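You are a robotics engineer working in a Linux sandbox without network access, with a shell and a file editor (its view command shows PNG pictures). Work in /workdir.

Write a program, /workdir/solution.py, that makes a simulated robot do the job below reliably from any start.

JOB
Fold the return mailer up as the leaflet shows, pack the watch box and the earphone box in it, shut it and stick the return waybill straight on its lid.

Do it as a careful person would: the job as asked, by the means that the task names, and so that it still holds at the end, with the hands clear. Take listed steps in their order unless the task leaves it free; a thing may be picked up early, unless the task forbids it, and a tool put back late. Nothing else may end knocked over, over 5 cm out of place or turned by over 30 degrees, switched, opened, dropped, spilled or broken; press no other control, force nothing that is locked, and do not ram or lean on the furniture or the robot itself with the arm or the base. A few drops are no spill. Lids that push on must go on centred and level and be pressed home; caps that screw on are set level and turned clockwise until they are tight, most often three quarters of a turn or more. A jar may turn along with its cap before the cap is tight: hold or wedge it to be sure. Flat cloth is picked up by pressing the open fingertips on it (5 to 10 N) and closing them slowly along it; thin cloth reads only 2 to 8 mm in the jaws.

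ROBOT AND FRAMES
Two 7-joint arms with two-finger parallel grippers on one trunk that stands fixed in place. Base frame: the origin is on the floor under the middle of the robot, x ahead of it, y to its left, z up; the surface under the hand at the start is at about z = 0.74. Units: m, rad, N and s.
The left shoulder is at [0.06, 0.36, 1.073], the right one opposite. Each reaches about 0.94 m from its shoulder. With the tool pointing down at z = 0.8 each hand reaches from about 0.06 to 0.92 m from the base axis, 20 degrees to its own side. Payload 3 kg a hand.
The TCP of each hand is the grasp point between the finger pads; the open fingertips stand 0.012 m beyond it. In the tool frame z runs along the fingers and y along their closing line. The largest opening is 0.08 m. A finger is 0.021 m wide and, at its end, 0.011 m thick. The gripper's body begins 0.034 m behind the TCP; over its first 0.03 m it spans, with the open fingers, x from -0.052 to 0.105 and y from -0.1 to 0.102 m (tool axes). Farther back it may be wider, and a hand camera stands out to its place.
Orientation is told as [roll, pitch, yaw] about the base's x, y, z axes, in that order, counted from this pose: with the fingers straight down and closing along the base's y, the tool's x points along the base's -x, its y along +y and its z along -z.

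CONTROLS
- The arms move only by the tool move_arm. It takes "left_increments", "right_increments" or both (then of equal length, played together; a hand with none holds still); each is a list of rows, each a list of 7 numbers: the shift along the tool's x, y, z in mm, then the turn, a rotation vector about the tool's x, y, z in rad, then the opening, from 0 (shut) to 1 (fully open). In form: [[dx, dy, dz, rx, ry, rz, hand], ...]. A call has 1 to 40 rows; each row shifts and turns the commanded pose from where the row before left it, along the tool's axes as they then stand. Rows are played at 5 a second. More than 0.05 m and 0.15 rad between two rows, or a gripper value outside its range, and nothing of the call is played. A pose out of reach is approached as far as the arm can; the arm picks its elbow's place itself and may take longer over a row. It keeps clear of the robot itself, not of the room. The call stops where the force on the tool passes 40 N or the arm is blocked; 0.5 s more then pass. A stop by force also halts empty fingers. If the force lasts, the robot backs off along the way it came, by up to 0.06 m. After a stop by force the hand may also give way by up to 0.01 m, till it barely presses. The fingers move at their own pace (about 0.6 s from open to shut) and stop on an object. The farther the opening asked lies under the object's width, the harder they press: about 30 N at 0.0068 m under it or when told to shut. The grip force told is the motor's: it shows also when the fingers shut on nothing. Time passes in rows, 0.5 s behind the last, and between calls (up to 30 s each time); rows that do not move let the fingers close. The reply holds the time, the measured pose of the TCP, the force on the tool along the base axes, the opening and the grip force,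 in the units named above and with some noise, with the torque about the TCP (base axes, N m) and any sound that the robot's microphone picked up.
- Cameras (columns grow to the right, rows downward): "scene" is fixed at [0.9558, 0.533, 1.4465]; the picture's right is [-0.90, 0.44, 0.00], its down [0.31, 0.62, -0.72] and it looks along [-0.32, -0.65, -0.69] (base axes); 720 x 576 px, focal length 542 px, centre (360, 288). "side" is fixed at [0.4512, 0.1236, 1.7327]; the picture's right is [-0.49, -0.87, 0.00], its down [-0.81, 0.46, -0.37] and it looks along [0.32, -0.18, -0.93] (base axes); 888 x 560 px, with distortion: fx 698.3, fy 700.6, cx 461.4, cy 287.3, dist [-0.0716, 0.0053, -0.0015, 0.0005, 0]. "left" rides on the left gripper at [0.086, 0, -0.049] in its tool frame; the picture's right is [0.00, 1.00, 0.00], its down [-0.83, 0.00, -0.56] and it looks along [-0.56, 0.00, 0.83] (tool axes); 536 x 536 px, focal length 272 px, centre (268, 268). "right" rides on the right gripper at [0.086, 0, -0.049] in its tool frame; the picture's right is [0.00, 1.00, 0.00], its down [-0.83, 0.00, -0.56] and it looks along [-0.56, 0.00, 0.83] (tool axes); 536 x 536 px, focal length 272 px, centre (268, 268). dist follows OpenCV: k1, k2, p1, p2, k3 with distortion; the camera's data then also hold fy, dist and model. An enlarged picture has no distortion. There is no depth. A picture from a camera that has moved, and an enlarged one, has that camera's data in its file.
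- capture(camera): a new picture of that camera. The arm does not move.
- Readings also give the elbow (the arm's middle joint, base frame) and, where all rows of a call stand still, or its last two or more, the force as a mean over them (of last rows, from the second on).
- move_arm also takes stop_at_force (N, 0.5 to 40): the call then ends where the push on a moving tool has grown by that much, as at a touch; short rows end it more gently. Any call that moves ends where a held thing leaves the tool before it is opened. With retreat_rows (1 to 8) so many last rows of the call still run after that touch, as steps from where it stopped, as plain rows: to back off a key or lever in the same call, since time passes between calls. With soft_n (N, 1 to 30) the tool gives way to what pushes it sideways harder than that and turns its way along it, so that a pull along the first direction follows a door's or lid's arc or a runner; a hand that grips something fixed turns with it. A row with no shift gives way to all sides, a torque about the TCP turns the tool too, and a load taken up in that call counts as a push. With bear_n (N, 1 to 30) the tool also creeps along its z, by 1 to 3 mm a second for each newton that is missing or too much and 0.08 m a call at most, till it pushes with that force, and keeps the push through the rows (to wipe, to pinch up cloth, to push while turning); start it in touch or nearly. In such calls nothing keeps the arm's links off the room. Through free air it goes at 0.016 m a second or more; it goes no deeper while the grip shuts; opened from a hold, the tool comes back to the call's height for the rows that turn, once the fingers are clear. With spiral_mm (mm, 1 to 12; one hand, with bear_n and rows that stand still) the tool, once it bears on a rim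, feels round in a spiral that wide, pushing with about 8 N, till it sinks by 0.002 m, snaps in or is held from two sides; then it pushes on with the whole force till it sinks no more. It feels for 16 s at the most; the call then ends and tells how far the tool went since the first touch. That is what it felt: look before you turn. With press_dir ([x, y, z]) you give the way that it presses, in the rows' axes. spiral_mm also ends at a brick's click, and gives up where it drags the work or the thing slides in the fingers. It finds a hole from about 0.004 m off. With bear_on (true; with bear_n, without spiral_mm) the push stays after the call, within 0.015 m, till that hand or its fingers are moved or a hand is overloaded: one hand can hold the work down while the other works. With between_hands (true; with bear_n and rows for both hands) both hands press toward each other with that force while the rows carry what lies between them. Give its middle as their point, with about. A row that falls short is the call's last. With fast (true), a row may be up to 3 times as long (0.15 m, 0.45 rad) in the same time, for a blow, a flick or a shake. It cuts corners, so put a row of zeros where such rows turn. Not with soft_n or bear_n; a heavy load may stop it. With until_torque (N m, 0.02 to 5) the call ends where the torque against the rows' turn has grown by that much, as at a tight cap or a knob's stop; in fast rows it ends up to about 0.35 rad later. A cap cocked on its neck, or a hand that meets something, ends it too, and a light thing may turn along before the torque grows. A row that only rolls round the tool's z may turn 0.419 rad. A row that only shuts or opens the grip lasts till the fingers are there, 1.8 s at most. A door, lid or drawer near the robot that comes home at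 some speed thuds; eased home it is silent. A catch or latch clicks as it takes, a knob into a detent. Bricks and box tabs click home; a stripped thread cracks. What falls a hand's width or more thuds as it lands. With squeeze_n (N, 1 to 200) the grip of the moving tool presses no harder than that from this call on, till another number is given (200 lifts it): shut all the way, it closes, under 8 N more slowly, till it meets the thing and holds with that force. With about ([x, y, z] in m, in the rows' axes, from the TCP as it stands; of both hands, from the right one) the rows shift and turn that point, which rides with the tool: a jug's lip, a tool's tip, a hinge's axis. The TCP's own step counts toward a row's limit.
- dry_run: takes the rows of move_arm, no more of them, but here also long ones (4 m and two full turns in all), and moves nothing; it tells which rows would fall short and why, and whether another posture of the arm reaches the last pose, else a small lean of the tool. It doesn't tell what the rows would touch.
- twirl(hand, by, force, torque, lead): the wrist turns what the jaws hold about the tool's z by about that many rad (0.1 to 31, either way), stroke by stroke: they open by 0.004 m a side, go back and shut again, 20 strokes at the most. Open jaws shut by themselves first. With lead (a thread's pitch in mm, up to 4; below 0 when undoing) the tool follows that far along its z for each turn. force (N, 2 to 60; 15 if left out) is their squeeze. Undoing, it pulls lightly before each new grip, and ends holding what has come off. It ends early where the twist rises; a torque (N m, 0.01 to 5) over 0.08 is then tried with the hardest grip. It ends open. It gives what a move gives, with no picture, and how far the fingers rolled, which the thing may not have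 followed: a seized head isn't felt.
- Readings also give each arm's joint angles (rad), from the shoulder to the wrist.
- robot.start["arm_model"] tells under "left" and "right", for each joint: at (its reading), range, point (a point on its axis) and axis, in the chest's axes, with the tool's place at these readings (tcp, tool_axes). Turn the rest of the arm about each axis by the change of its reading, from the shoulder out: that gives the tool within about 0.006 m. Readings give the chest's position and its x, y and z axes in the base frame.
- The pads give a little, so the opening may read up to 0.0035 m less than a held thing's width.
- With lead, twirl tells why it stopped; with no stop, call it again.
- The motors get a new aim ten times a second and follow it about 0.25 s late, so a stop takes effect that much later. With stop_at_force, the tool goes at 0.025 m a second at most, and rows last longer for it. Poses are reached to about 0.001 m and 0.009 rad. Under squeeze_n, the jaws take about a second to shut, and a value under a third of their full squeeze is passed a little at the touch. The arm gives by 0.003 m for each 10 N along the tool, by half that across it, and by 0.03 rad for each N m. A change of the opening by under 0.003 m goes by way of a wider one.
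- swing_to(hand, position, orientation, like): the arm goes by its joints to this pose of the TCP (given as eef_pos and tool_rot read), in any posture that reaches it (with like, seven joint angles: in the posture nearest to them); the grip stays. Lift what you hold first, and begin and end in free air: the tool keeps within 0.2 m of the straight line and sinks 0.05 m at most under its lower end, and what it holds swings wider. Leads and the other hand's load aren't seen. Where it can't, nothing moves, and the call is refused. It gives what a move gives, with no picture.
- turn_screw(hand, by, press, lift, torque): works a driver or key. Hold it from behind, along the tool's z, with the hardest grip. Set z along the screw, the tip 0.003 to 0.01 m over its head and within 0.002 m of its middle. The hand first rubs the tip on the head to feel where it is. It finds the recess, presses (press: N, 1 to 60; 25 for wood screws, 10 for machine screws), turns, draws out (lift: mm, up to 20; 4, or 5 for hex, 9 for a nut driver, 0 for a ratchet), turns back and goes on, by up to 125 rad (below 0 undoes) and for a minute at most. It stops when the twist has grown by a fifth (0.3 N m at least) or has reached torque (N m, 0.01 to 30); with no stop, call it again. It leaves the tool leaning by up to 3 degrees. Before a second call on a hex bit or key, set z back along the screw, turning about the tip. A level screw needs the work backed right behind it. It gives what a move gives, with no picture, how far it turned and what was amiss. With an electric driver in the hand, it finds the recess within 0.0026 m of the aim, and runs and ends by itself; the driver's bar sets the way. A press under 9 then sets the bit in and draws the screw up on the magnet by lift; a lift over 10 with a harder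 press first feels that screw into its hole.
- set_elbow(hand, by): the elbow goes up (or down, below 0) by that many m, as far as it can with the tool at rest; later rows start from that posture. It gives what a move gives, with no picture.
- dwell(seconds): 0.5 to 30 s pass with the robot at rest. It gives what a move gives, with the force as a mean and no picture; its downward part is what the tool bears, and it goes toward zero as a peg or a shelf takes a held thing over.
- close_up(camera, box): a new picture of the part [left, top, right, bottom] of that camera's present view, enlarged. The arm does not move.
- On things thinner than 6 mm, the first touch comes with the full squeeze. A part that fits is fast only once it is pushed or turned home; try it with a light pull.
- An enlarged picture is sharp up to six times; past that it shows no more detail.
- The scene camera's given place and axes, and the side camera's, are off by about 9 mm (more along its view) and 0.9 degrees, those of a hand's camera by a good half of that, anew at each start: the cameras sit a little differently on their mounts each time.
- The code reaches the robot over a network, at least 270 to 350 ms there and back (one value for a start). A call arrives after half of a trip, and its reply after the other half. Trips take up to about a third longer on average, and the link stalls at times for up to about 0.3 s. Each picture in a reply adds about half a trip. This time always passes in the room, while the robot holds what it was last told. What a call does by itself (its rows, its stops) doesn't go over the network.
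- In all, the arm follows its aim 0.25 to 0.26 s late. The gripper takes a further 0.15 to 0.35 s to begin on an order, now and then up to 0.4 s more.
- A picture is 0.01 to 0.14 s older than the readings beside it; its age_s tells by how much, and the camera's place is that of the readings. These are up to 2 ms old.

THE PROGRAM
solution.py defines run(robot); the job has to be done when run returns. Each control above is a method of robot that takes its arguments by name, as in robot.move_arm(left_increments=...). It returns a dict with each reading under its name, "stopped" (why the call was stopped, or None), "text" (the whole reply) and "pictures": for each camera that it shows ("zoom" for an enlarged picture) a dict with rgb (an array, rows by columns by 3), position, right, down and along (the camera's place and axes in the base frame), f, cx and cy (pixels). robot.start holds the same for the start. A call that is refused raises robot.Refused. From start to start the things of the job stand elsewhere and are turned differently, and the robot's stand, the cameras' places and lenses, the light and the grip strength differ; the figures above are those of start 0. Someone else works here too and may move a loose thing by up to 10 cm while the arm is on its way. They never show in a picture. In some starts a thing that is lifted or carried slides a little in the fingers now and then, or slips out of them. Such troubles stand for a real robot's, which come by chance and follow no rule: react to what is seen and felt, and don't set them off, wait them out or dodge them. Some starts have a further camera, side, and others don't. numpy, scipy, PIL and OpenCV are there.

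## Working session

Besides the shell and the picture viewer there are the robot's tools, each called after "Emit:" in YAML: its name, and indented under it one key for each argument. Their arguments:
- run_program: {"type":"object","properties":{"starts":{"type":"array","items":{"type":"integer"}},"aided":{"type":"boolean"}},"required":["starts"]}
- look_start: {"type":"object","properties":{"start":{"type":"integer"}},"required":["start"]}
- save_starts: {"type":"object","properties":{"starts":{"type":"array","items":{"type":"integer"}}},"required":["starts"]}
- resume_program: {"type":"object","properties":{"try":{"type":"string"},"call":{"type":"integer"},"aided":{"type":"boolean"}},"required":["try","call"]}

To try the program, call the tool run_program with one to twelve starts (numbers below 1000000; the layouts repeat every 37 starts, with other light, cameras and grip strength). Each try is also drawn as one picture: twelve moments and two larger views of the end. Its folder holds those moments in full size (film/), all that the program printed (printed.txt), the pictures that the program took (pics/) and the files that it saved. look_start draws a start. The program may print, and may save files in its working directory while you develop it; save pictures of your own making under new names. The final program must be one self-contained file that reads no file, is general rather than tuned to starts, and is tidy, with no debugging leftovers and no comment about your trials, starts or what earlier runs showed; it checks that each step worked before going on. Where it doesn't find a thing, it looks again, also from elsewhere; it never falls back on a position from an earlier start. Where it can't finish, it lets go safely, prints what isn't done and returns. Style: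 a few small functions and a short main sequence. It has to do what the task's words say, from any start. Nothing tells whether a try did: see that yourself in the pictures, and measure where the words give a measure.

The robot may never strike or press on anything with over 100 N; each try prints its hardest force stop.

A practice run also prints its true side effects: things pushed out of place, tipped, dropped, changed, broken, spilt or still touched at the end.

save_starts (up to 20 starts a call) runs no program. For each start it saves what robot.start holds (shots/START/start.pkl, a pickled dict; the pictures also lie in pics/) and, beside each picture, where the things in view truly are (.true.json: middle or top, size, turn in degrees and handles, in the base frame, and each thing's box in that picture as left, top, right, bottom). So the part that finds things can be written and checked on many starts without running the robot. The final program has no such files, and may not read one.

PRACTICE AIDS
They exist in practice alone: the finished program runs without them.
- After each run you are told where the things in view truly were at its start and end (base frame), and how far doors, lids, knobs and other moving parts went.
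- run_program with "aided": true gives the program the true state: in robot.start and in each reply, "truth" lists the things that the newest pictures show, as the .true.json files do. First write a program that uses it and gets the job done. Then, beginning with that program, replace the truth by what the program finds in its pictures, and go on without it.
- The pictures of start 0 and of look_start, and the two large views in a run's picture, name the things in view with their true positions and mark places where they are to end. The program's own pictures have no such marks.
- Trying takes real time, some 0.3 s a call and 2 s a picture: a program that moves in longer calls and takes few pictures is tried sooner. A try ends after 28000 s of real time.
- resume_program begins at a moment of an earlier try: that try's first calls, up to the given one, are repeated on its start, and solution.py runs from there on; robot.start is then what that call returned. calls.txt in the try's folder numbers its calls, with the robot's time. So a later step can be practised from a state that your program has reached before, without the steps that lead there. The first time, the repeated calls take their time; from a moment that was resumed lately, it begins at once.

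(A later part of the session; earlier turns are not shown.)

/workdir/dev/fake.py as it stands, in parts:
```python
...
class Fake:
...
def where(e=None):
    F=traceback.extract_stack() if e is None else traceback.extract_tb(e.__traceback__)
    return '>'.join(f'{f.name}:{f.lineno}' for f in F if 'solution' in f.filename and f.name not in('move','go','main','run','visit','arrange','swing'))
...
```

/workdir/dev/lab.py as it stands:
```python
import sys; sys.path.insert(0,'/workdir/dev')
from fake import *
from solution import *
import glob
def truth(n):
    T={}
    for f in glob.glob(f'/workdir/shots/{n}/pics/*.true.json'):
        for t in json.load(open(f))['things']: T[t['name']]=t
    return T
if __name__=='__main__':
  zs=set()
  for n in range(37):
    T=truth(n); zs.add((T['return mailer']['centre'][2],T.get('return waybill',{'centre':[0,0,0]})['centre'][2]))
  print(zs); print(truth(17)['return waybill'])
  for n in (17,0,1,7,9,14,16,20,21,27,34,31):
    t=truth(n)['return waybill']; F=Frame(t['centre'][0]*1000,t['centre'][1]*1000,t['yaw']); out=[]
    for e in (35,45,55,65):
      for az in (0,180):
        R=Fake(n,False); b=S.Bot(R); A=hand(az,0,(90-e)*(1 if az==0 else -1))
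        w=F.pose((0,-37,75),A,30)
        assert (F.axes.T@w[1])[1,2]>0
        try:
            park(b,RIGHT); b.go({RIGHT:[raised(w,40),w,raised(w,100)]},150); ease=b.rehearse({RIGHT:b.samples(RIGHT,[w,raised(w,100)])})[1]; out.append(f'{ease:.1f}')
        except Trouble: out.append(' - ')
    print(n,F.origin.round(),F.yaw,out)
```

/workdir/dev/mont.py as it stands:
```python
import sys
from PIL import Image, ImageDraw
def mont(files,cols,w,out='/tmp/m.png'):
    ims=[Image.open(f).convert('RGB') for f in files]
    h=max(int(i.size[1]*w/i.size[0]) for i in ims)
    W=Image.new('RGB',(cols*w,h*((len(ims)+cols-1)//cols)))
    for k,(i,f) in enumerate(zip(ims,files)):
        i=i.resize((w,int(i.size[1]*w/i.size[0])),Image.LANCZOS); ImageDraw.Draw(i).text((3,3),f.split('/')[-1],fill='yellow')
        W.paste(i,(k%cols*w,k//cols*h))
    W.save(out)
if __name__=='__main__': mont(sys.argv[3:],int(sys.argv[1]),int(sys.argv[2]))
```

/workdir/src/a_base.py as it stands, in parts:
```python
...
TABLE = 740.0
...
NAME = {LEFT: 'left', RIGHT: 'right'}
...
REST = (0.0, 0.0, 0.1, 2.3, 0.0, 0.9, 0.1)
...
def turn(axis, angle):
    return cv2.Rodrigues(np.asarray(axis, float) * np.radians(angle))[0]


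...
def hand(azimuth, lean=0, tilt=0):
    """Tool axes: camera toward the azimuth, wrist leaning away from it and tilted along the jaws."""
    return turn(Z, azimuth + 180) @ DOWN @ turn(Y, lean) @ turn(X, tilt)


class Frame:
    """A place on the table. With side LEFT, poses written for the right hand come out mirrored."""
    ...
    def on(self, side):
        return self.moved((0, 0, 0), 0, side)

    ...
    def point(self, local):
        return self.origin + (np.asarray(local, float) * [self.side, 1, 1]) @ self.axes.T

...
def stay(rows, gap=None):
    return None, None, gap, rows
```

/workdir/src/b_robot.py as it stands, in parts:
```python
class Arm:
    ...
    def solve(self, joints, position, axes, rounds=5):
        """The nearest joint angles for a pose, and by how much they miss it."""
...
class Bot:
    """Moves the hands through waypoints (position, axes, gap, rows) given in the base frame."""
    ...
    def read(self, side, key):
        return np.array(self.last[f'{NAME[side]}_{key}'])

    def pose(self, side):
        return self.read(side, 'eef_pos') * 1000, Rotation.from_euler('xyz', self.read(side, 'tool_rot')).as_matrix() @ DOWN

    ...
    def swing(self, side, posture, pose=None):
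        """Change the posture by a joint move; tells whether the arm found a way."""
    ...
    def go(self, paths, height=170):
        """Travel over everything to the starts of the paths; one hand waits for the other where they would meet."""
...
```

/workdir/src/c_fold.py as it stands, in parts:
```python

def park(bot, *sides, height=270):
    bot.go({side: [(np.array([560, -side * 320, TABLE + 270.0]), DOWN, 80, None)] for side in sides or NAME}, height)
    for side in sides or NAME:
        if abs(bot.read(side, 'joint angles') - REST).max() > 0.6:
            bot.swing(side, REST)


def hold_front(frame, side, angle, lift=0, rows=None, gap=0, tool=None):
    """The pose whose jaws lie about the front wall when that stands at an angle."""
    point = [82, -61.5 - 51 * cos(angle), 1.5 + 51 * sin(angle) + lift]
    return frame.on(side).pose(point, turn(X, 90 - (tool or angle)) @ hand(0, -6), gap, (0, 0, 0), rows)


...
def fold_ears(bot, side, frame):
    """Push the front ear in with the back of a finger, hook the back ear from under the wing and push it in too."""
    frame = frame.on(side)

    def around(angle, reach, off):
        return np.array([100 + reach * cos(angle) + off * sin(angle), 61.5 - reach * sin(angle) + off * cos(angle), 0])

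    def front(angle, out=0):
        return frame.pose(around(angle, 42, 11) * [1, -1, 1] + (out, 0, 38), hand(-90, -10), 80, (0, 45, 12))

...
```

View /tmp/m.png

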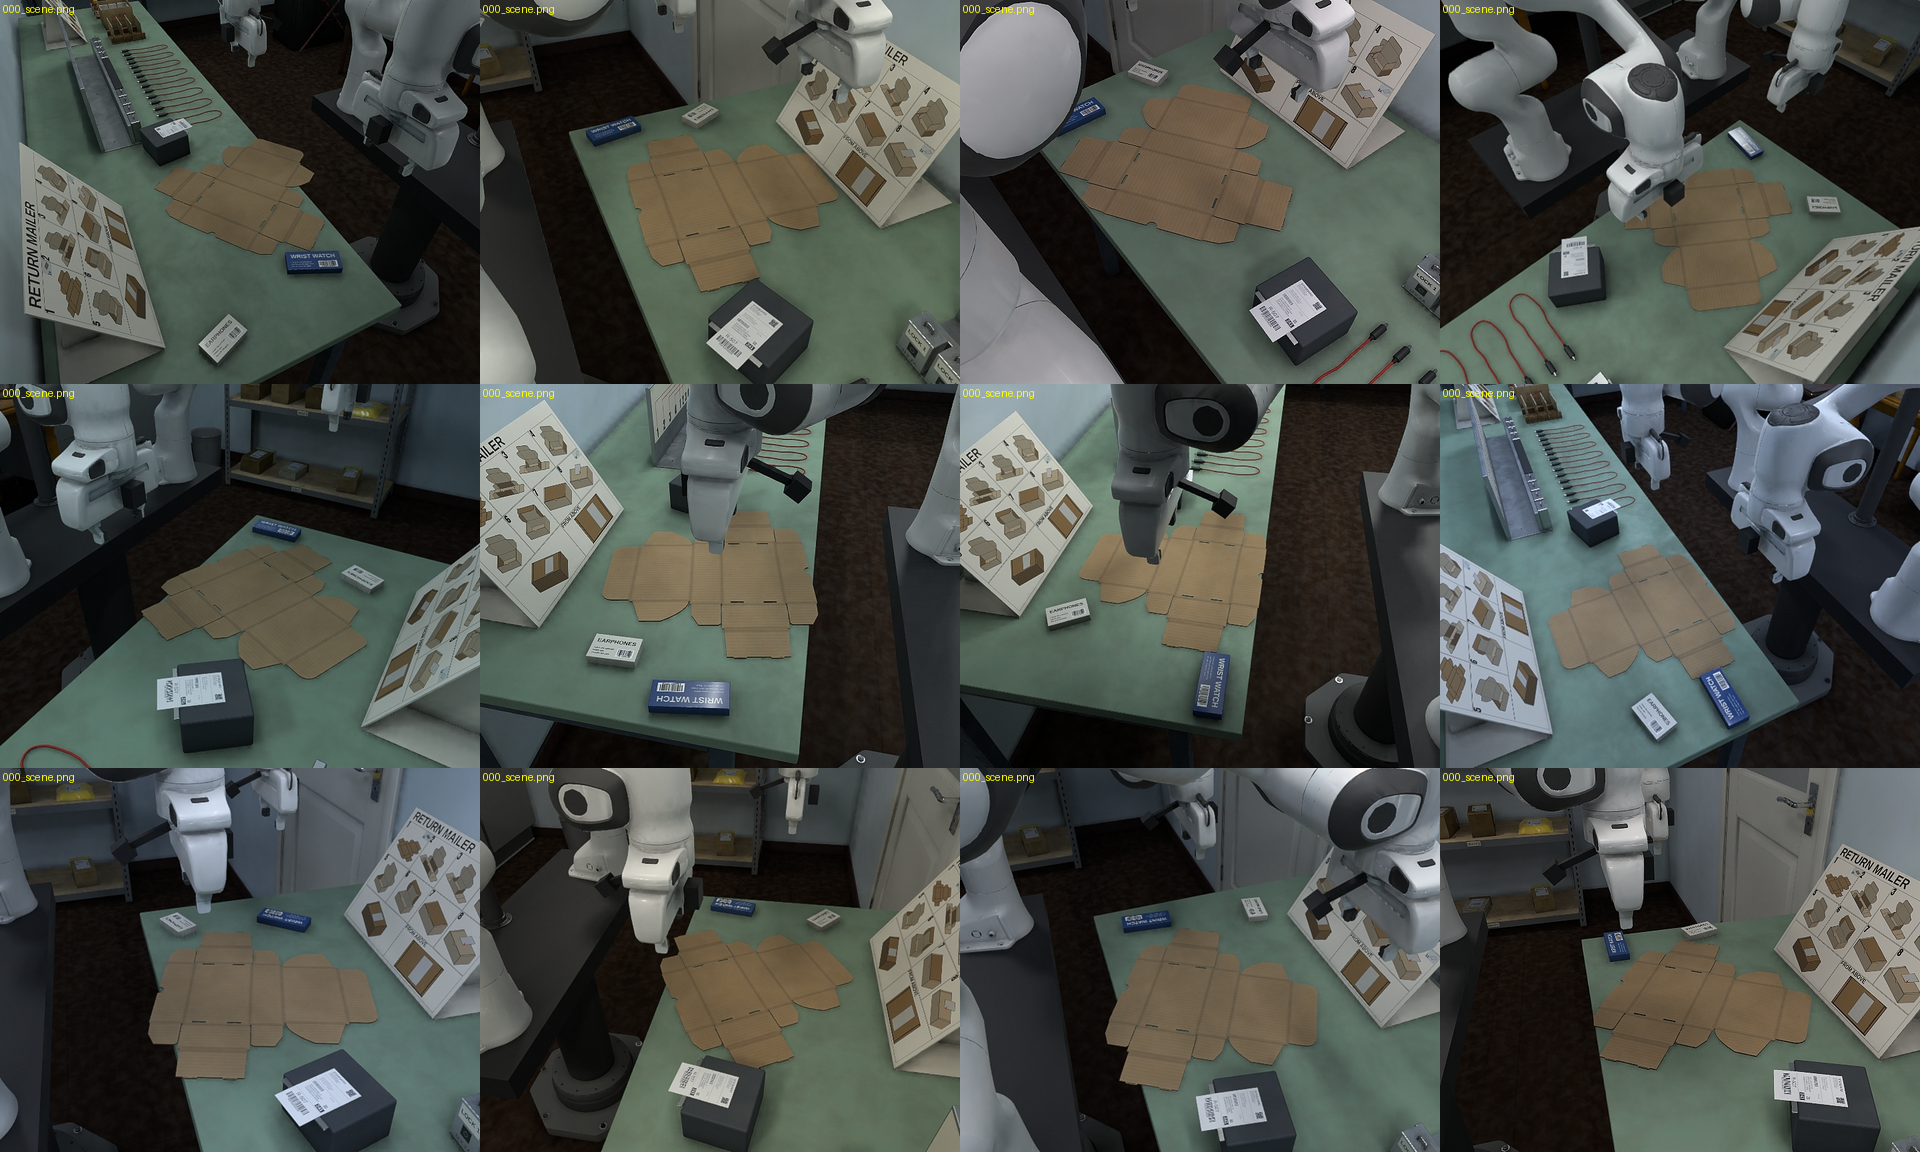

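```bash
cd /workdir; cat > /tmp/c.py <<'E'
import sys; sys.path.insert(0,'/workdir/dev')
from lab import *
import matplotlib
E
python3 -c "import matplotlib" 2>&1 | tail -1; cat > /tmp/c.py <<'E'
import sys; sys.path.insert(0,'/workdir/dev')
from lab import *
np.set_printoptions(precision=2,suppress=True,linewidth=200)
def proj(p,P):
    d=P/1000-np.array(p['position']); z=d@p['along']; return np.c_[p['cx']+p['f']*(d@p['right'])/z,p['cy']+p['f']*(d@p['down'])/z]
rows={}
g=np.array([(a,b,0) for a in np.linspace(-1,1,9) for b in np.linspace(-1,1,9)])
for n in range(37):
    s=pickle.load(open(f'shots/{n}/start.pkl','rb')); T=truth(n)
    for cam,p in s['pictures'].items():
        im=cv2.GaussianBlur(p['rgb'],(0,0),.8).astype(float); vis={t['name'] for t in json.load(open(f'shots/{n}/pics/000_{cam}.true.json'))['things']}
        def col(P):
            uv=proj(p,P).round().astype(int); ok=(uv>=0).all(1)&(uv<im.shape[1::-1]).all(1)
            return np.median(im[uv[ok,1],uv[ok,0]],0) if ok.mean()>.7 else None
        L=np.log(im+2); gr=(L[...,1]-L[...,0]>.08)&(L[...,1]-L[...,2]>-.02)&(im[...,1]>40)
        tab=np.median(im[gr],0); rows.setdefault('tableRAW',[]).append((np.log(tab[0]/tab[1]),np.log(tab[2]/tab[1]),tab[1]/100))
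        for name,h,z in (('return mailer',(80,50,0),2),('watch box',(50,15,0),9),('earphone box',(30,15,0),9),('return waybill',(15,30,0),0),('label feeder',(40,50,0),0)):
            if name not in vis: continue
            t=T[name]; c=col(np.array(t['centre'])*1000+(0,0,z)+(g*h)@turn(Z,t['yaw']).T)
            if c is not None: r=np.log((c+1)/(tab+1)); rows.setdefault(name,[]).append((r[0]-r[1],r[2]-r[1],r[1]))
for k,v in rows.items(): print(k,len(v)); print(np.percentile(v,(0,5,25,50,75,95,100),axis=0).T)
E
python3 /tmp/c.py; python3 dev/mont.py 4 400 runs/049_start17/pics/00[2367]*.png runs/049_start9/pics/00[2367]*.png  runs/050_start21/pics/00[2367]*.png
```

```text
ModuleNotFoundError: No module named 'matplotlib'
tableRAW 148
[[-0.28 -0.25 -0.22 -0.2  -0.17 -0.13 -0.08]
 [-0.24 -0.19 -0.15 -0.11 -0.08 -0.04  0.01]
 [ 0.8   0.87  0.96  1.04  1.1   1.26  1.67]]
return mailer 121
[[ 0.29  0.31  0.33  0.33  0.34  0.35  0.36]
 [-0.18 -0.17 -0.15 -0.15 -0.14 -0.13 -0.12]
 [-0.27 -0.18 -0.1  -0.06  0.01  0.08  0.18]]
watch box 104
[[-0.31 -0.24 -0.16 -0.1  -0.02  0.11  0.14]
 [ 0.12  0.19  0.39  0.45  0.52  0.61  0.66]
 [-1.04 -0.68 -0.52 -0.42 -0.27  0.11  0.37]]
earphone box 119
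[[-0.    0.12  0.15  0.16  0.17  0.17  0.19]
 [-0.02  0.07  0.09  0.1   0.11  0.13  0.15]
 [-0.32  0.01  0.22  0.32  0.39  0.46  0.59]]
return waybill 106
[[ 0.1   0.12  0.14  0.15  0.16  0.17  0.18]
 [ 0.    0.12  0.14  0.15  0.16  0.17  0.19]
 [-2.04 -0.28  0.5   0.57  0.61  0.7   0.84]]
label feeder 85
[[-0.02  0.03  0.11  0.13  0.15  0.16  0.17]
 [ 0.07  0.12  0.14  0.16  0.18  0.21  0.24]
 [-1.53 -0.8  -0.5   0.24  0.45  0.67  0.79]]
```

View /tmp/m.png

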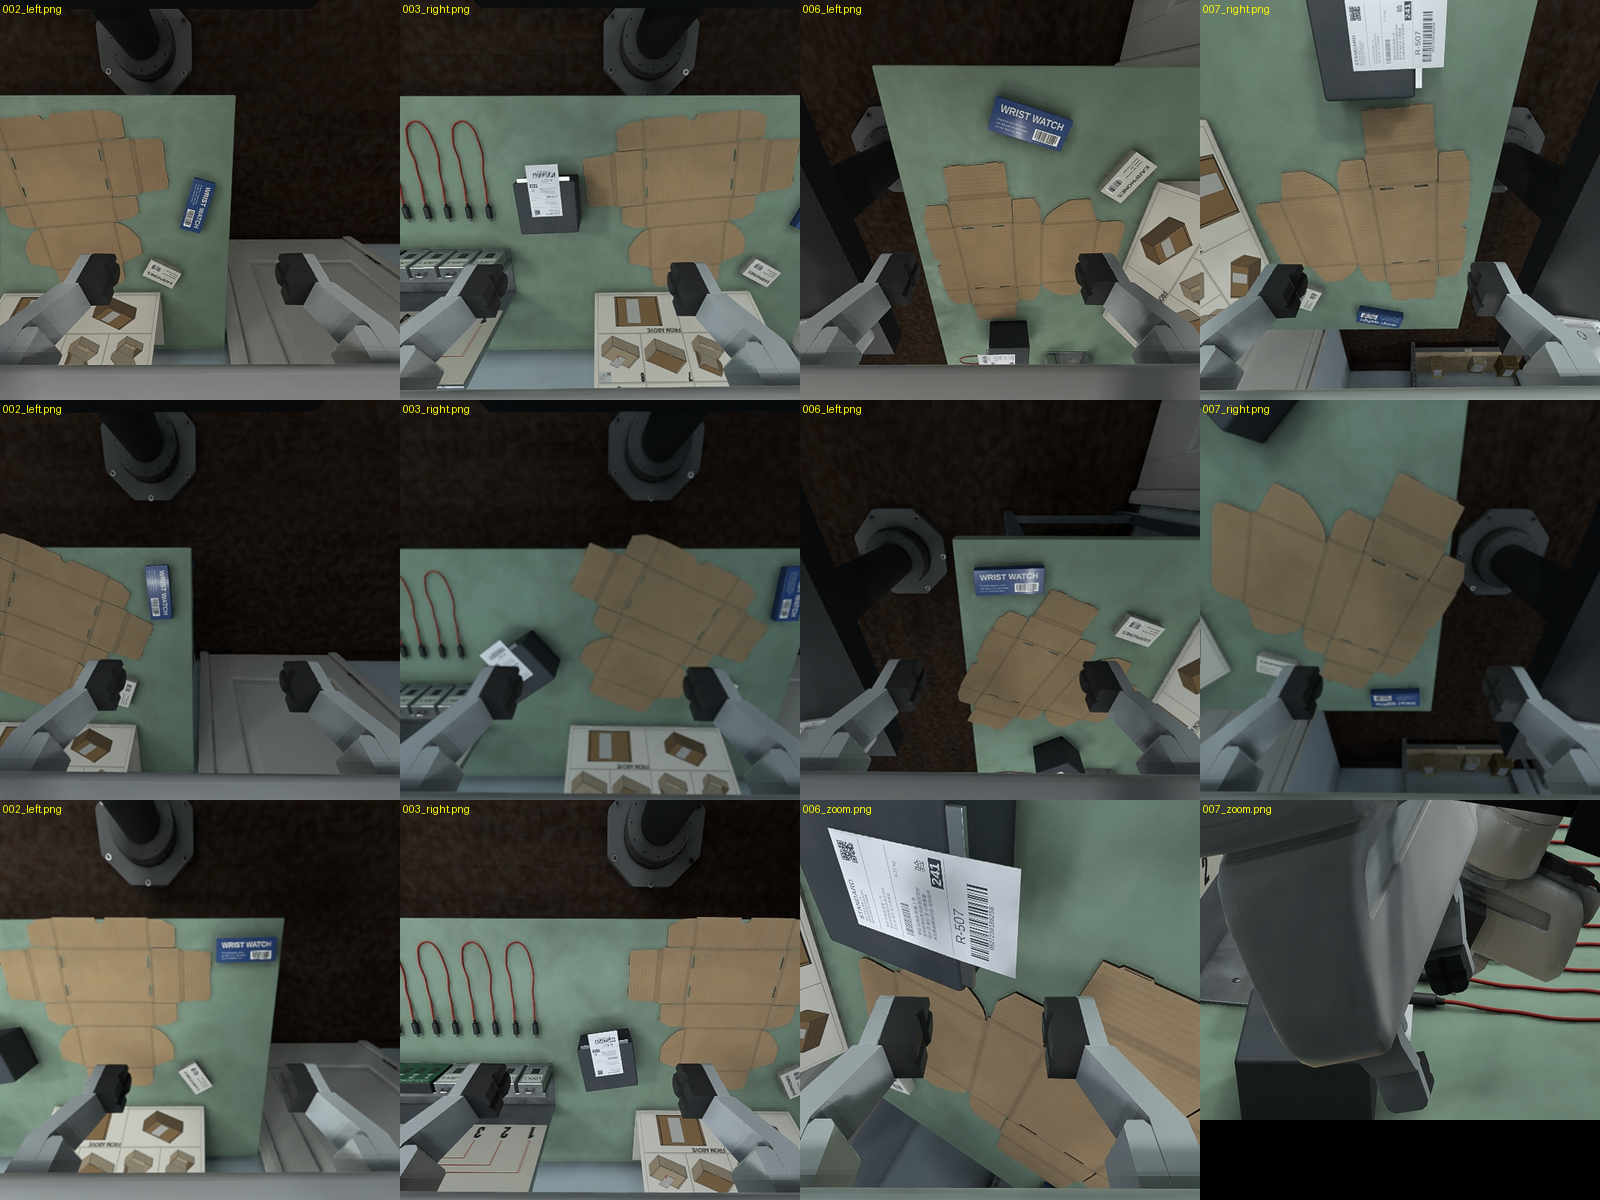

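```bash
cd /workdir; git init -q 2>/dev/null; git add src dev mk >/dev/null 2>&1; git -c user.name=a -c user.email=a@b commit -qm "mechanics complete" 2>&1 | tail -1
mv src/c_fold.py src/d_fold.py; mv src/d_shut.py src/e_shut.py
cat > src/c_see.py <<'E'


def slab(outline, low, high):
    return np.array([(x, y, z) for z in (low, high) for x, y in outline], float)


def oblong(length, width):
    return [(length / 2 * a, width / 2 * b) for a, b in ((-1, -1), (1, -1), (1, 1), (-1, 1))]


def blank():
    """The mailer's panels as name: (parent, a point on the crease, its axis, slab). A side's names carry the side."""
    def whole(half):
        return slab(half + [(-x, y) for x, y in half[::-1]], -1.5, 1.5)
    panels = {'base': (None, 0 * X, X, whole([(103.3, -61.5), (103.3, 61.5)])),
              'front': ('base', -61.5 * Y, -X, whole([(100, -124.4), (100, -61.5)])),
              'back': ('base', 61.5 * Y, X, whole([(100, 61.5), (100, 124.4)])),
              'lid': ('back', 124.4 * Y, X, whole([(92, 124.4), (92, 244.5)])),
              'tuck': ('lid', 244.5 * Y, X, whole([(87.5, 244.5), (87.5, 280), (81, 295), (66, 302)]))}
    ear = [(100, 64.5), (153, 64.5), (157, 68.5), (157, 106.5), (132, 120), (100, 122.5)]
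    for side, (name, parent, outline) in product(NAME, (
            ('back ear', 'back', ear), ('front ear', 'front', [(x, -y) for x, y in ear]),
            ('wing', 'lid', [(92, 127), (110, 133), (128, 151), (146, 177.5), (146, 218.5), (92, 238)]),
            ('outer', 'base', [(103.3, -63.5), (166.3, -63.5), (166.3, 63.5), (103.3, 63.5)]),
            ('top', 'outer', [(166.3, -59.3), (173.1, -59.3), (173.1, 59.3), (166.3, 59.3)]),
            ('inner', 'top', [(173.1, -59.3), (234, -56.3), (234, 56.3), (173.1, 59.3)]))):
        solid = slab([(side * x, y) for x, y in outline], -1.5, 1.5)
        panels[name, side] = (parent if parent in panels else (parent, side), side * outline[0][0] * X, -side * Y, solid)
    return panels


class Thing:
    """Something to be found in pictures: its colour, its convex parts and its state (x, y, yaw and folds)."""

    def __init__(self, name, colour, solid=None):
        self.name, self.colour, self.solid, self.state = name, colour, solid, {}

    @property
    def frame(self):
        return Frame(self.state['x'], self.state['y'], self.state['yaw'])

    def parts(self, state):
        return [self.solid]

    def solids(self, state=None):
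        state = state or self.state
        frame = Frame(state['x'], state['y'], state['yaw'])
        return [frame.point(part) for part in self.parts(state)]

    def probes(self):
        """Points that should show the thing's colour (weight over 0) and points that should not."""
        top = self.solid[-4:]
        rim = np.vstack([top, (top + np.roll(top, 1, axis=0)) / 2]) * [1, 1, 0]
        points = np.vstack([rim * 0.4, rim * 0.8, rim + 14 * np.sign(rim.round())]) + top[0, 2] * Z
        return points, np.repeat([0.5, 0.5, -1], 8) / 16


class Mailer(Thing):
    PANELS = blank()

    def parts(self, state):
        placed = {None: (np.eye(3), 1.5 * Z)}
        for name, (parent, crease, axis, _) in self.PANELS.items():
            (axes, origin), fold = placed[parent], turn(axis, state.get(name, 0))
            placed[name] = axes @ fold, origin + axes @ (crease - fold @ crease)
        return [placed[name][1] + panel[3] @ placed[name][0].T for name, panel in self.PANELS.items()]

    def probes(self):
        points = np.vstack([0.2 * part.mean(0) + 0.8 * part[:len(part) // 2] for part in self.parts(self.state)])
        return points, np.full(len(points), 1 / len(points))


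def table_colour(rgb):
    """The green of the table as a camera renders it, as logarithms."""
    light = np.log(cv2.GaussianBlur(rgb, (0, 0), 2) + 3.0).reshape(-1, 3)
    green = (light[:, 1] - light[:, 0] > 0.07) & (light[:, 1] - light[:, 2] > -0.02) & (light[:, 1] > 3.8)
    return np.median(light[green], axis=0)


class View:
    """A picture with its camera's place. The mount holds the camera's errors: a shift in mm, a turn in degrees."""

    def __init__(self, camera, picture, table, mount):
        self.camera, self.mount, self.shape = camera, mount, picture['rgb'].shape[:2]
        self.position = np.array(picture['position']) * 1000
        self.axes = np.array([picture[key] for key in ('right', 'down', 'along')]).T
        self.focal, self.centre = picture['f'], np.array([picture['cx'], picture['cy']]) - 0.5
        light = np.log(cv2.GaussianBlur(picture['rgb'].astype(np.float32), (0, 0), 1) + 3) - table
        red, blue, bright = light[..., 0] - light[..., 1], light[..., 2] - light[..., 1], light[..., 1]
        self.masks = {'table': (np.hypot(red, blue) < 0.09) & (bright > -0.9),
                      'card': (red - blue > 0.35) & (red < 0.7) & (blue < -0.05) & (bright > -1.1),
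                      'white': (np.hypot(red - 0.16, blue - 0.12) < 0.08) & (bright > -0.1),
                      'blue': (blue - red > 0.25) & (blue > 0.25) & (bright > -1.3),
                      'dark': bright < -0.5}

    def local(self, points, mount=None):
        mount = self.mount if mount is None else mount
        return ((points - self.position) @ self.axes - mount[:3]) @ turn(mount[3:], 1)

    def project(self, points, mount=None):
        local = self.local(points, mount)
        return self.focal * local[..., :2] / np.maximum(local[..., 2:], 10) + self.centre

    def evidence(self, colour):
        """1 where a colour shows, -1 where what should lie around it shows, 0 where something else does."""
        own, *others = (self.masks[name].astype(np.uint8) for name in colour)
        own = cv2.morphologyEx(own, cv2.MORPH_CLOSE, np.ones((5, 5)))
        return np.where(own, 1, -np.max(others, axis=0).astype(np.float32)).astype(np.float32)

    def sample(self, image, points):
        return cv2.remap(image, self.project(points).astype(np.float32), None, cv2.INTER_LINEAR)

    def cover(self, solids, mount=None):
        """How much of each cell of 4 x 4 pixels the solids fill."""
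        canvas = np.zeros((self.shape[0] // 4 * 8, self.shape[1] // 4 * 8), np.uint8)
        pixels = ((self.project(np.vstack(solids), mount) * 2 + 0.5) * 16).round().astype(np.int32)
        for corners in np.split(pixels, np.cumsum([len(solid) for solid in solids[:-1]], dtype=int)):
            cv2.fillConvexPoly(canvas, cv2.convexHull(corners), 255, shift=4)
        return cv2.resize(canvas, None, fx=1 / 8, fy=1 / 8, interpolation=cv2.INTER_AREA).astype(np.float32) / 255

    def cells(self, colour):
        """For each cell, how much of it tells anything and how much of it shows the colour."""
        evidence = self.evidence(colour)[:self.shape[0] // 4 * 4, :self.shape[1] // 4 * 4]
        known = cv2.morphologyEx(abs(evidence), cv2.MORPH_CLOSE, np.ones((5, 5)))
        return [cv2.resize(image, None, fx=1 / 4, fy=1 / 4, interpolation=cv2.INTER_AREA) for image in (known, (known + evidence) / 2)]


def search(views, thing, centre, reach, yaws, step=12):
    """The best place for a thing on a grid, and its score: 1 where it shows plainly in every picture."""
    points, weights = thing.probes()
    grid = np.array([(x, y, TABLE) for x, y in product(*(c + np.arange(-r, r + 1, step) for c, r in zip(centre, reach)))])
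    images = [cv2.GaussianBlur(view.evidence(thing.colour), (0, 0), 3) for view in views]
    scores = np.array([np.mean([view.sample(image, grid[:, None] + points @ turn(Z, yaw).T) @ weights
                                for view, image in zip(views, images)], axis=0) for yaw in yaws])
    row, column = np.unravel_index(scores.argmax(), scores.shape)
    return {'x': grid[column, 0], 'y': grid[column, 1], 'yaw': yaws[row]}, scores.max()


def fit(views, thing, spreads, blurs=(4, 2.5, 1.5, 1, 1)):
    """Fit the thing's outline to the pictures by the entries of its state that have a spread."""
    cells, keys, spread = [view.cells(thing.colour) for view in views], list(spreads), np.array(list(spreads.values()), float)

    def misfit(values, blur):
        state, rows = {**thing.state, **dict(zip(keys, values))}, []
        solids = thing.solids(state)
        for view, (known, shown) in zip(views, cells):
            mount = np.array([state.get((view.camera, index), view.mount[index]) for index in range(6)])
            rows.append(cv2.GaussianBlur(known * view.cover(solids, mount) - shown, (0, 0), blur).ravel())
        return np.concatenate(rows + [0.15 * (values - first) / spread])
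    values = first = np.array([thing.state.get(key, 0) for key in keys], float)
    for blur in np.repeat(blurs, 2):
        steps, base = np.diag(spread / 10 * blur), misfit(values, blur)
        jacobian = np.array([misfit(values + step, blur) - misfit(values - step, blur) for step in steps]) / 2
        values = values - np.clip(np.linalg.solve(jacobian @ jacobian.T, jacobian @ base), -8, 8) @ steps
    thing.state.update(zip(keys, values))
E
./mk; cat > dev/see.py <<'E'
import sys; sys.path.insert(0,'/workdir/dev')
from lab import *
import time
np.set_printoptions(precision=1,suppress=True,linewidth=200)
def load(f):
    p=json.load(open(f[:-4]+'.json')); p['rgb']=cv2.imread(f)[...,::-1].copy(); return und(p)
def und(p):
    if 'dist' in p:
        K=lambda fy:np.array([[p['f'],0,p['cx']],[0,fy,p['cy']],[0,0,1]]); p=dict(p,rgb=cv2.undistort(p['rgb'],K(p['fy']),np.array(p['dist']),None,K(p['f'])))
    return p
def mkview(cam,p,mount=None,tab=None):
    v=View(cam,p,table_colour(p['rgb']) if tab is None else tab,np.zeros(6) if mount is None else mount); v.rgb=p['rgb']; return v
def show(views,things,colour=None,cols=4,w=480,out='/tmp/m.png'):
    ims=[]
    for v in views:
        im=v.rgb[...,::-1].copy()
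        if colour: e=v.evidence(colour); im=(im*.6+np.where(e[...,None]>0,(0,60,100),np.where(e[...,None]<0,(100,0,0),0))).astype('u1')
        for t in things:
            for s in t.solids():
                cv2.polylines(im,[cv2.convexHull((v.project(s)*16).round().astype('i4'))],True,(0,255,255),1,cv2.LINE_AA,4)
        k=w/im.shape[1]; im=cv2.resize(im,None,fx=k,fy=k,interpolation=cv2.INTER_AREA); c=np.zeros((w,w,3),'u1'); c[:im.shape[0],:im.shape[1]]=im[:w,:w]; ims.append(c)
    ims+=[0*ims[0]]*(-len(ims)%cols); cv2.imwrite(out,np.vstack([np.hstack(ims[i:i+cols]) for i in range(0,len(ims),cols)]))
def err(t,T,per=360):
    return np.array([t.state['x']-T['centre'][0]*1000,t.state['y']-T['centre'][1]*1000,(t.state['yaw']-T['yaw']+per/2)%per-per/2])
E
cat > /tmp/t.py <<'E'
import sys; sys.path.insert(0,'/workdir/dev')
from see import *
from multiprocessing import Pool
def one(n):
    s=pickle.load(open(f'shots/{n}/start.pkl','rb')); T=truth(n); t0=time.time()
    V=[mkview(k,und(p)) for k,p in s['pictures'].items() if k!='side']
    M=Mailer('m',('card','table')); st,sc=search(V,M,(560,0),(240,330),np.arange(-180,180,10),15); M.state=st; e0=err(M,T['return mailer']); t1=time.time()
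    fit(V,M,{'x':10,'y':10,'yaw':4})
    return n,round(sc,2),e0,err(M,T['return mailer']),round(t1-t0,1),round(time.time()-t1,1)
for r in Pool(2).imap(one,range(37)): print(*r)
E
OMP_NUM_THREADS=1 python3 /tmp/t.py
```

```text
bash: line 183: git: command not found
0 0.66 [ -60. -105. -107.] [ -66.7  -95.5 -121.5] 2.8 0.7
1 0.62 [  68.   73. -126.] [  64.7   51.1 -117.5] 2.7 0.7
2 0.57 [  72.   52. -123.] [  73.6   38.  -121.3] 2.5 0.7
3 0.61 [ 40. -89. 124.] [ 28.2 -80.7 112.7] 2.5 0.6
4 0.67 [106. -21. 120.] [ 82.2  -6.5 127.7] 2.5 0.7
5 0.56 [ 98.  -6. 126.] [ 91.5  15.1 126.2] 2.4 0.7
6 0.71 [  82.   20. -123.] [  68.6    4.3 -126.2] 2.8 0.7
7 0.53 [  97.   12. -124.] [  84.4  -12.6 -128.7] 2.7 0.8
8 0.57 [ 82. -51. 124.] [ 93.7 -36.6 125. ] 2.6 0.8
9 0.59 [ 35. -86. 124.] [ 40.6 -83.7 117.2] 2.4 0.7
10 0.67 [  96.   33. -121.] [  79.8   23.1 -122.7] 2.5 0.8
11 0.5 [  66.   65. -133.] [  90.3   53.3 -126.2] 2.5 0.7
12 0.56 [  63. -108.  125.] [ 37.5 -94.1 118.2] 2.5 0.7
13 0.61 [ 4.  6. -2.] [3.9 5.6 0.6] 2.7 0.7
14 0.57 [  63.   70. -122.] [  49.3   69.1 -113.3] 2.6 0.7
15 0.57 [  80.   44. -124.] [  76.5    9.9 -128.2] 2.7 0.7
16 0.64 [  39.   64. -121.] [  35.8   70.9 -113.3] 2.5 0.7
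17 0.55 [ 64. -41. 125.] [ 64.5 -28.6 127.5] 2.8 1.0
18 0.61 [  64.   78. -122.] [  64.4   75.6 -118.1] 3.9 0.8
19 0.58 [ 82. -46. 119.] [ 93.8 -31.4 119.4] 3.3 0.7
20 0.57 [ 76. -72. 128.] [ 70.9 -68.1 122.3] 2.6 0.6
21 0.62 [3. 1. 0.] [-0.7  0.6 -0.5] 2.8 0.7
22 0.69 [  80.   63. -122.] [  61.6   59.6 -113.1] 3.5 0.7
23 0.55 [103. -40. 119.] [102.5 -25.6 119.3] 2.7 0.8
24 0.57 [  58.   97. -120.] [  50.2   87.4 -116.7] 3.4 0.9
25 0.59 [  77.    8. -124.] [  66.5    2.4 -124.4] 4.2 0.8
26 0.58 [ 45. -85. 118.] [ 48.2 -80.9 116.2] 2.9 0.8
27 0.63 [ 78. -74. 121.] [ 74.6 -60.3 118.3] 2.6 0.9
28 0.47 [  71.   64. -124.] [ 102.3   46.6 -126.9] 2.9 0.8
29 0.73 [  73.   60. -117.] [  53.9   46.9 -116.5] 2.5 1.1
30 0.55 [ 78. -22. 129.] [ 82.  -10.7 127.5] 3.5 0.6
31 0.59 [ 95.  -3. 120.] [ 92.3   0.1 124. ] 3.7 1.0
32 0.48 [ 39. -89. 130.] [ 62.5 -77.6 120. ] 2.7 0.8
33 0.55 [  84.   37. -121.] [  97.7   17.1 -123.7] 3.1 0.9
34 0.5 [-4. -4.  0.] [-5.4 -2.9 -0.2] 3.1 0.6
35 0.62 [-3. -4.  3.] [2.  1.4 0.8] 2.8 0.6
36 0.49 [ 55. -41. 125.] [ 77.9 -47.3 125.7] 2.9 0.7
```

```bash
cd /workdir; python3 - <<'E'
s=open('src/c_see.py').read()
a=s.index('    def probes(self):\n        points = np.vstack([0.2'); b=s.index('def table_colour')
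s=s[:a]+'''    def probes(self):
        parts = self.parts(self.state)
        inside = np.vstack([(part.mean(0) + part[:len(part) // 2]) / 2 for part in parts if np.ptp(part, axis=0).argsort()[1:].size and np.sort(np.ptp(part, axis=0))[1] > 20])
        grid = np.array(list(product(range(-270, 271, 30), range(-160, 341, 30), [0])), float)
        hulls = [cv2.convexHull(part[:, :2].astype(np.float32)) for part in parts]
        ring = np.array([point for point in grid if -40 < max(cv2.pointPolygonTest(hull, point[:2], True) for hull in hulls) < -10])
        return np.vstack([inside, ring]), np.r_[np.full(len(inside), 0.5 / len(inside)), np.full(len(ring), -0.5 / len(ring))]


'''+s[b:]
s=s.replace(" if np.ptp(part, axis=0).argsort()[1:].size and np.sort(np.ptp(part, axis=0))[1] > 20","")
open('src/c_see.py','w').write(s)
E
./mk; OMP_NUM_THREADS=1 python3 /tmp/t.py
```

```text
0 0.62 [0. 0. 3.] [-6.3 -4.5 -0.8] 4.3 0.7
1 0.52 [ 8. -2.  4.] [-0.7  1.   0.3] 4.3 0.7
2 0.56 [-18.   7.  -3.] [-7.6  2.8  0.3] 4.7 0.6
3 0.66 [-5.  1.  4.] [-1.2  4.5  0.1] 4.4 0.7
4 0.64 [16.  9.  0.] [5.7 2.3 0.3] 4.7 0.5
5 0.54 [-7. 24. -4.] [-0.2  3.4 -0. ] 4.2 0.6
6 0.73 [-8.  5. -3.] [-6.3  0.8 -0.2] 3.9 0.6
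7 0.55 [-8. -3. -4.] [ 1.2 -2.2 -0.4] 5.3 0.7
8 0.55 [ 7. -6.  4.] [-3.6  0.8 -0.7] 4.3 0.6
9 0.59 [5. 4. 4.] [-0.6  3.9 -0.8] 4.6 0.7
10 0.66 [ 6.  3. -1.] [0.7 0.3 1.3] 4.1 0.7
11 0.5 [ 6.  5. -3.] [ 2.1 -0.6  0. ] 4.0 0.7
12 0.58 [  3. -18.   5.] [ 3.1 -4.5 -0.2] 4.1 0.6
13 0.63 [ 4.  6. -2.] [3.9 5.6 0.6] 4.4 0.7
14 0.6 [ 3. -5. -2.] [-0.5 -3.5 -0.1] 3.8 0.6
15 0.47 [  5. -16.   6.] [ 4.1 -1.7  0.1] 4.1 0.7
16 0.62 [ -6. -11.  -1.] [ -3.1 -12.1   0.6] 3.9 0.6
17 0.49 [-11.   4.  -5.] [-7.5 -2.7  0.1] 7.4 0.7
18 0.64 [ 4.  3. -2.] [ 2.4  0.6 -0.1] 3.7 0.6
19 0.64 [ 7. -1. -1.] [ 0.4  0.5 -1. ] 3.8 0.6
20 0.6 [-14.   3.  -2.] [-6.1 -1.6  0.6] 4.2 0.7
21 0.62 [3. 1. 0.] [-0.7  0.6 -0.5] 3.6 0.6
22 0.74 [ 5.  3. -2.] [ 1.8 -1.  -0.7] 4.2 0.7
23 0.53 [13.  5. -1.] [4.7 2.  0.2] 4.9 0.7
24 0.57 [13.  7.  0.] [ 2.1  2.1 -1.1] 5.4 0.5
25 0.54 [-13.  -7.   6.] [-10.   -1.8  -1.1] 5.0 0.5
26 0.63 [  0. -10.  -2.] [-0.7 -3.7 -0.3] 6.3 0.5
27 0.62 [3. 1. 1.] [ 0.2 -0.1 -1.2] 5.7 0.6
28 0.48 [11. 19. -4.] [ 3.1 -0.9  0. ] 4.8 0.7
29 0.72 [-2.  0.  3.] [-10.8  -3.4   0.2] 4.3 0.7
30 0.47 [-12.  -7.  -1.] [ 0.1 -3.2  0.6] 5.0 0.7
31 0.56 [ 5. 12.  0.] [-3.4 -1.1  0.3] 4.5 0.5
32 0.55 [  9. -14.   0.] [ 2.6 -7.1  1.4] 4.2 0.6
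33 0.59 [-6.  7. -1.] [-1.   0.9  0.1] 4.6 0.7
34 0.53 [-4. -4.  0.] [-5.4 -2.9 -0.2] 3.9 0.6
35 0.69 [12. -4.  3.] [2.  1.4 0.8] 4.3 0.6
36 0.48 [10. 19. -5.] [-0.5  3.8  0.1] 4.6 0.6
```

```bash
cd /workdir; ls src; mkdir -p bak; cp -r src bak/src_$(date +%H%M); sed -n '/^class Mailer/,/^def table_colour/p' src/c_see.py; ls runs/049_start17/pics; cat runs/049_start17/pics/002_left.json; grep -n "def main" -A25 runs/049_start17/solution.py | head -50
```

```text
a_base.py
b_robot.py
c_see.py
d_fold.py
e_shut.py
m.py
z_dev.py
class Mailer(Thing):
    PANELS = blank()

    def parts(self, state):
        placed = {None: (np.eye(3), 1.5 * Z)}
        for name, (parent, crease, axis, _) in self.PANELS.items():
            (axes, origin), fold = placed[parent], turn(axis, state.get(name, 0))
            placed[name] = axes @ fold, origin + axes @ (crease - fold @ crease)
        return [placed[name][1] + panel[3] @ placed[name][0].T for name, panel in self.PANELS.items()]

    def probes(self):
        parts = self.parts(self.state)
        inside = np.vstack([(part.mean(0) + part[:len(part) // 2]) / 2 for part in parts])
        grid = np.array(list(product(range(-270, 271, 30), range(-160, 341, 30), [0])), float)
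        hulls = [cv2.convexHull(part[:, :2].astype(np.float32)) for part in parts]
        ring = np.array([point for point in grid if -40 < max(cv2.pointPolygonTest(hull, point[:2], True) for hull in hulls) < -10])
        return np.vstack([inside, ring]), np.r_[np.full(len(inside), 0.5 / len(inside)), np.full(len(ring), -0.5 / len(ring))]


def table_colour(rgb):
000_left.json
000_left.png
000_right.json
000_right.png
000_scene.json
000_scene.png
000_side.json
000_side.png
002_left.json
002_left.png
003_right.json
003_right.png
006_left.json
006_left.png
007_right.json
007_right.png
{"position": [0.4126, 0.2588, 1.1908], "right": [0.0011, 1.0, 0.0007], "down": [0.9556, -0.0012, 0.2945], "along": [0.2945, 0.0004, -0.9556], "f": 271.7, "cx": 268.0, "cy": 268.0, "age_s": 0.029}614:def main(bot):
615-    watch(bot); aided = 'truth' in bot.last
616-    def shoot(*sides):
617-        for s in sides:
618-            if aided: bot.last['truth'] = bot.robot.capture(camera=NAME[s])['truth']; watch(bot)
619-    def at(x, y, z, axes): return [(np.array([x, y, TABLE + z], float), axes, 80, None)]
620-    bot.go({s: at(480, -s * 260, 380, hand(180, 17)) for s in NAME}, 270); shoot(LEFT, RIGHT)
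621-    bot.go({s: at(520, -s * 230, 290, hand(-s * 90, 5)) for s in NAME}, 270); shoot(LEFT, RIGHT)
622-    t = TRUTH.get('return waybill') or dict(centre=(.515, -.358), yaw=-88)
623-    F = Frame(t['centre'][0] * 1000, t['centre'][1] * 1000, t['yaw'])
624-    A = hand(0, 0, 30); w = F.pose((0, -37, 75), A, 36)
625-    back = (w[0] - 45 * w[1][:, 2], w[1], 36, None)
626-    def zoom():
627-        if aided: bot.robot.close_up(camera='right', box=[68, 136, 468, 536]); shoot(LEFT); t = TRUTH['return waybill']; print(bot.last['time'], bot.width(RIGHT), bot.force(RIGHT), bot.pose(RIGHT)[0], t)
628-    bot.go({LEFT: [F.on(LEFT).pose((330, -10, 200), hand(0, -15), 80)]}, 270)
629-    bot.go({RIGHT: [back, w, raised(w, 100)]}, 200); zoom()
630-    bot.move({RIGHT: [raised(w, 0, 6), stay(4, 0)]}); zoom()
631-    bot.move({RIGHT: [F.pose((0, -37 - 30, 125), A, 0, rows=12), stay(2)]}); zoom()
632-    bot.move({RIGHT: [F.pose((0, -37 - 40, 220), A, 0, rows=10), stay(4)]}); zoom()
633-    bot.move({RIGHT: [stay(6, 40)]}); zoom()
```

```bash
cd /workdir; df -h /workdir | tail -1; python3 - <<'E'
s=open('src/c_see.py').read()
s=s.replace('''        self.camera, self.mount, self.shape = camera, mount, picture['rgb'].shape[:2]
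''','''        rgb = picture['rgb']
        if 'dist' in picture:
            lens, plain = (np.array([[picture['f'], 0, picture['cx']], [0, picture[fy], picture['cy']], [0, 0, 1]]) for fy in ('fy', 'f'))
            rgb = cv2.undistort(rgb, lens, np.array(picture['dist']), None, plain)
        self.camera, self.mount, self.shape = camera, mount, rgb.shape[:2]
''').replace("picture['rgb'].astype(np.float32)","rgb.astype(np.float32)")
s+='''

def table_edge(views, y):
    """The x of the table's near edge, from cameras that are over the table."""
    xs = np.arange(230.0, 640)
    grid = np.stack(np.broadcast_arrays(xs[:, None], y + np.arange(-600.0, 400, 15), TABLE), axis=-1)
    steps = 0
    for view in views:
        table, off = (view.sample(mask.astype(np.float32), grid) for mask in (view.masks['table'], ~view.masks['table'] & ~view.masks['card']))
        steps = steps + (np.roll(off, 3, axis=0) * np.roll(table, -3, axis=0)).sum(1)
    return xs[cv2.GaussianBlur(steps[5:-5], (0, 0), 2).argmax() + 5] - 0.5


class Eyes:
    """All cameras of this start."""

    def __init__(self, robot):
        self.robot, pictures = robot, robot.start['pictures']
        self.tables = {camera: table_colour(picture['rgb']) for camera, picture in pictures.items()}
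        self.mounts = {camera: np.zeros(6) for camera in pictures}
        self.views = [self.view(camera, picture) for camera, picture in pictures.items()]

    def view(self, camera, picture):
        return View(camera, picture, self.tables[camera], self.mounts[camera])

    def look(self):
        self.views = [self.view(camera, self.robot.capture(camera=camera)['pictures'][camera]) for camera in self.mounts]
        return self.views

    def calibrate(self, views, mailer):
        """The flat blank serves as a target for finding how each camera sits on its mount."""
        spreads = {(camera, index): (4 if index < 3 else 0.6) * (1 if camera in NAME.values() else 2)
                   for camera in self.mounts for index in range(6)}
        fit(views, mailer, {**POSE, **spreads})
        for camera, index in spreads:
            self.mounts[camera][index] = mailer.state.pop((camera, index))


POSE = {'x': 10, 'y': 10, 'yaw': 4}
'''
open('src/c_see.py','w').write(s)
s=open('src/d_fold.py').read()
a=s.index('def park'); b=s.index('def hold_front')
s=s[:a]+'''def park(bot, frame, *sides, height=270):
    """Take the hands out to the sides, from where their cameras see the mailer."""
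    x = np.clip(frame.x + 40, 520, 640)
    bot.go({side: [(np.array([x, frame.y - side * 320, TABLE + 270]), hand(-90 * side, -12), 80, None)] for side in sides or NAME}, height)
    for side in sides or NAME:
        rest = bot.arm[side].solve(np.array(REST), *bot.aim[side], 30)[0]
        if abs(bot.read(side, 'joint angles') - rest).max() > 0.6:
            bot.swing(side, rest)


'''+s[b:]
open('src/d_fold.py','w').write(s)
s=open('dev/see.py').read()
s=s.replace("    return und(p)\n","    return p\n").replace("; return und(p)","; return p").replace("v.rgb=p['rgb']","v.rgb=und(p)['rgb']")
open('dev/see.py','w').write(s)
E
cat > src/m.py <<'E'
def main(bot):
    eyes = Eyes(bot.robot); M = Mailer('mailer', ('card', 'table'))
    M.state, score = search(eyes.views, M, (560, 0), (240, 330), np.arange(-180, 180, 10), 15)
    fit(eyes.views, M, POSE)
    bot.go({side: [(np.array([M.frame.x + 20, M.frame.y - side * 170, TABLE + 360]), hand(180, 8), 80, None)] for side in NAME}, 270)
    views = eyes.look()
    park(bot, M.frame)
    views = views + eyes.look()
    bot.go({side: [M.frame.on(side).pose((170, 84, 120), hand(-125, 0, -5), 80, (0, -45, 12)) if abs(M.frame.yaw + 90) < 60 else stay(1)] for side in NAME}, 270) if abs(M.frame.yaw + 90) < 60 else 0
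    eyes.look()
    import pickle; pickle.dump(bot.robot.capture(camera='side').get('truth'), open('truth.pkl', 'wb'))
E
./mk; python3 - <<'E'
import sys; sys.path.insert(0,'/workdir/dev')
from lab import *
for n in (17,0,31,21):
  for y in (-170,0,150):
    R=Fake(n,False); b=S.Bot(R); park(b,Frame(480,y,-90)); print(n,y,R.t,np.round(R.q[-1],1),np.round(R.q[1],1))
E
```

```text
/dev/vda        252G  2.0G   80G   3% /
17 -170 3.8500000000000005 [ 0.2 -0.1  0.2  2.4  0.3  0.8 -1.4] [ 0.1 -0.1 -0.5  2.3  0.2  1.  -2. ]
17 0 3.8500000000000005 [ 0.1 -0.2 -0.1  2.4  0.3  0.9 -1.7] [ 0.3 -0.2 -0.2  2.4  0.2  0.9 -1.7]
17 150 3.8500000000000005 [-0.1 -0.1 -0.2  2.4  0.2  1.  -2. ] [ 0.4 -0.1 -0.   2.4  0.3  0.8 -1.4]
0 -170 3.8500000000000005 [ 0.4 -0.1 -0.1  2.4  0.3  0.8 -1.4] [ 0.  -0.1 -0.4  2.3  0.2  1.  -2. ]
0 0 3.8500000000000005 [ 0.4 -0.2 -0.3  2.4  0.2  0.9 -1.7] [ 0.2 -0.2 -0.2  2.4  0.2  0.9 -1.7]
0 150 3.8500000000000005 [ 0.3 -0.1 -0.6  2.4  0.2  1.  -1.9] [ 0.3 -0.1  0.   2.4  0.3  0.8 -1.4]
31 -170 3.8500000000000005 [ 0.2 -0.1  0.1  2.4  0.3  0.8 -1.4] [ 0.2 -0.1 -0.5  2.3  0.2  1.  -2. ]
31 0 3.8500000000000005 [ 0.1 -0.2 -0.1  2.4  0.3  0.9 -1.7] [ 0.3 -0.2 -0.3  2.4  0.2  0.9 -1.7]
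31 150 3.8500000000000005 [-0.  -0.1 -0.3  2.4  0.2  1.  -2. ] [ 0.4 -0.1 -0.1  2.4  0.3  0.8 -1.4]
21 -170 3.8500000000000005 [ 0.3 -0.1  0.1  2.4  0.3  0.8 -1.4] [-0.  -0.1 -0.3  2.3  0.2  1.  -2. ]
21 0 3.8500000000000005 [ 0.2 -0.2 -0.1  2.4  0.2  0.9 -1.7] [ 0.2 -0.2 -0.1  2.4  0.2  0.9 -1.7]
21 150 3.8500000000000005 [ 0.  -0.1 -0.3  2.4  0.2  1.  -2. ] [ 0.3 -0.1  0.1  2.4  0.3  0.8 -1.4]
```

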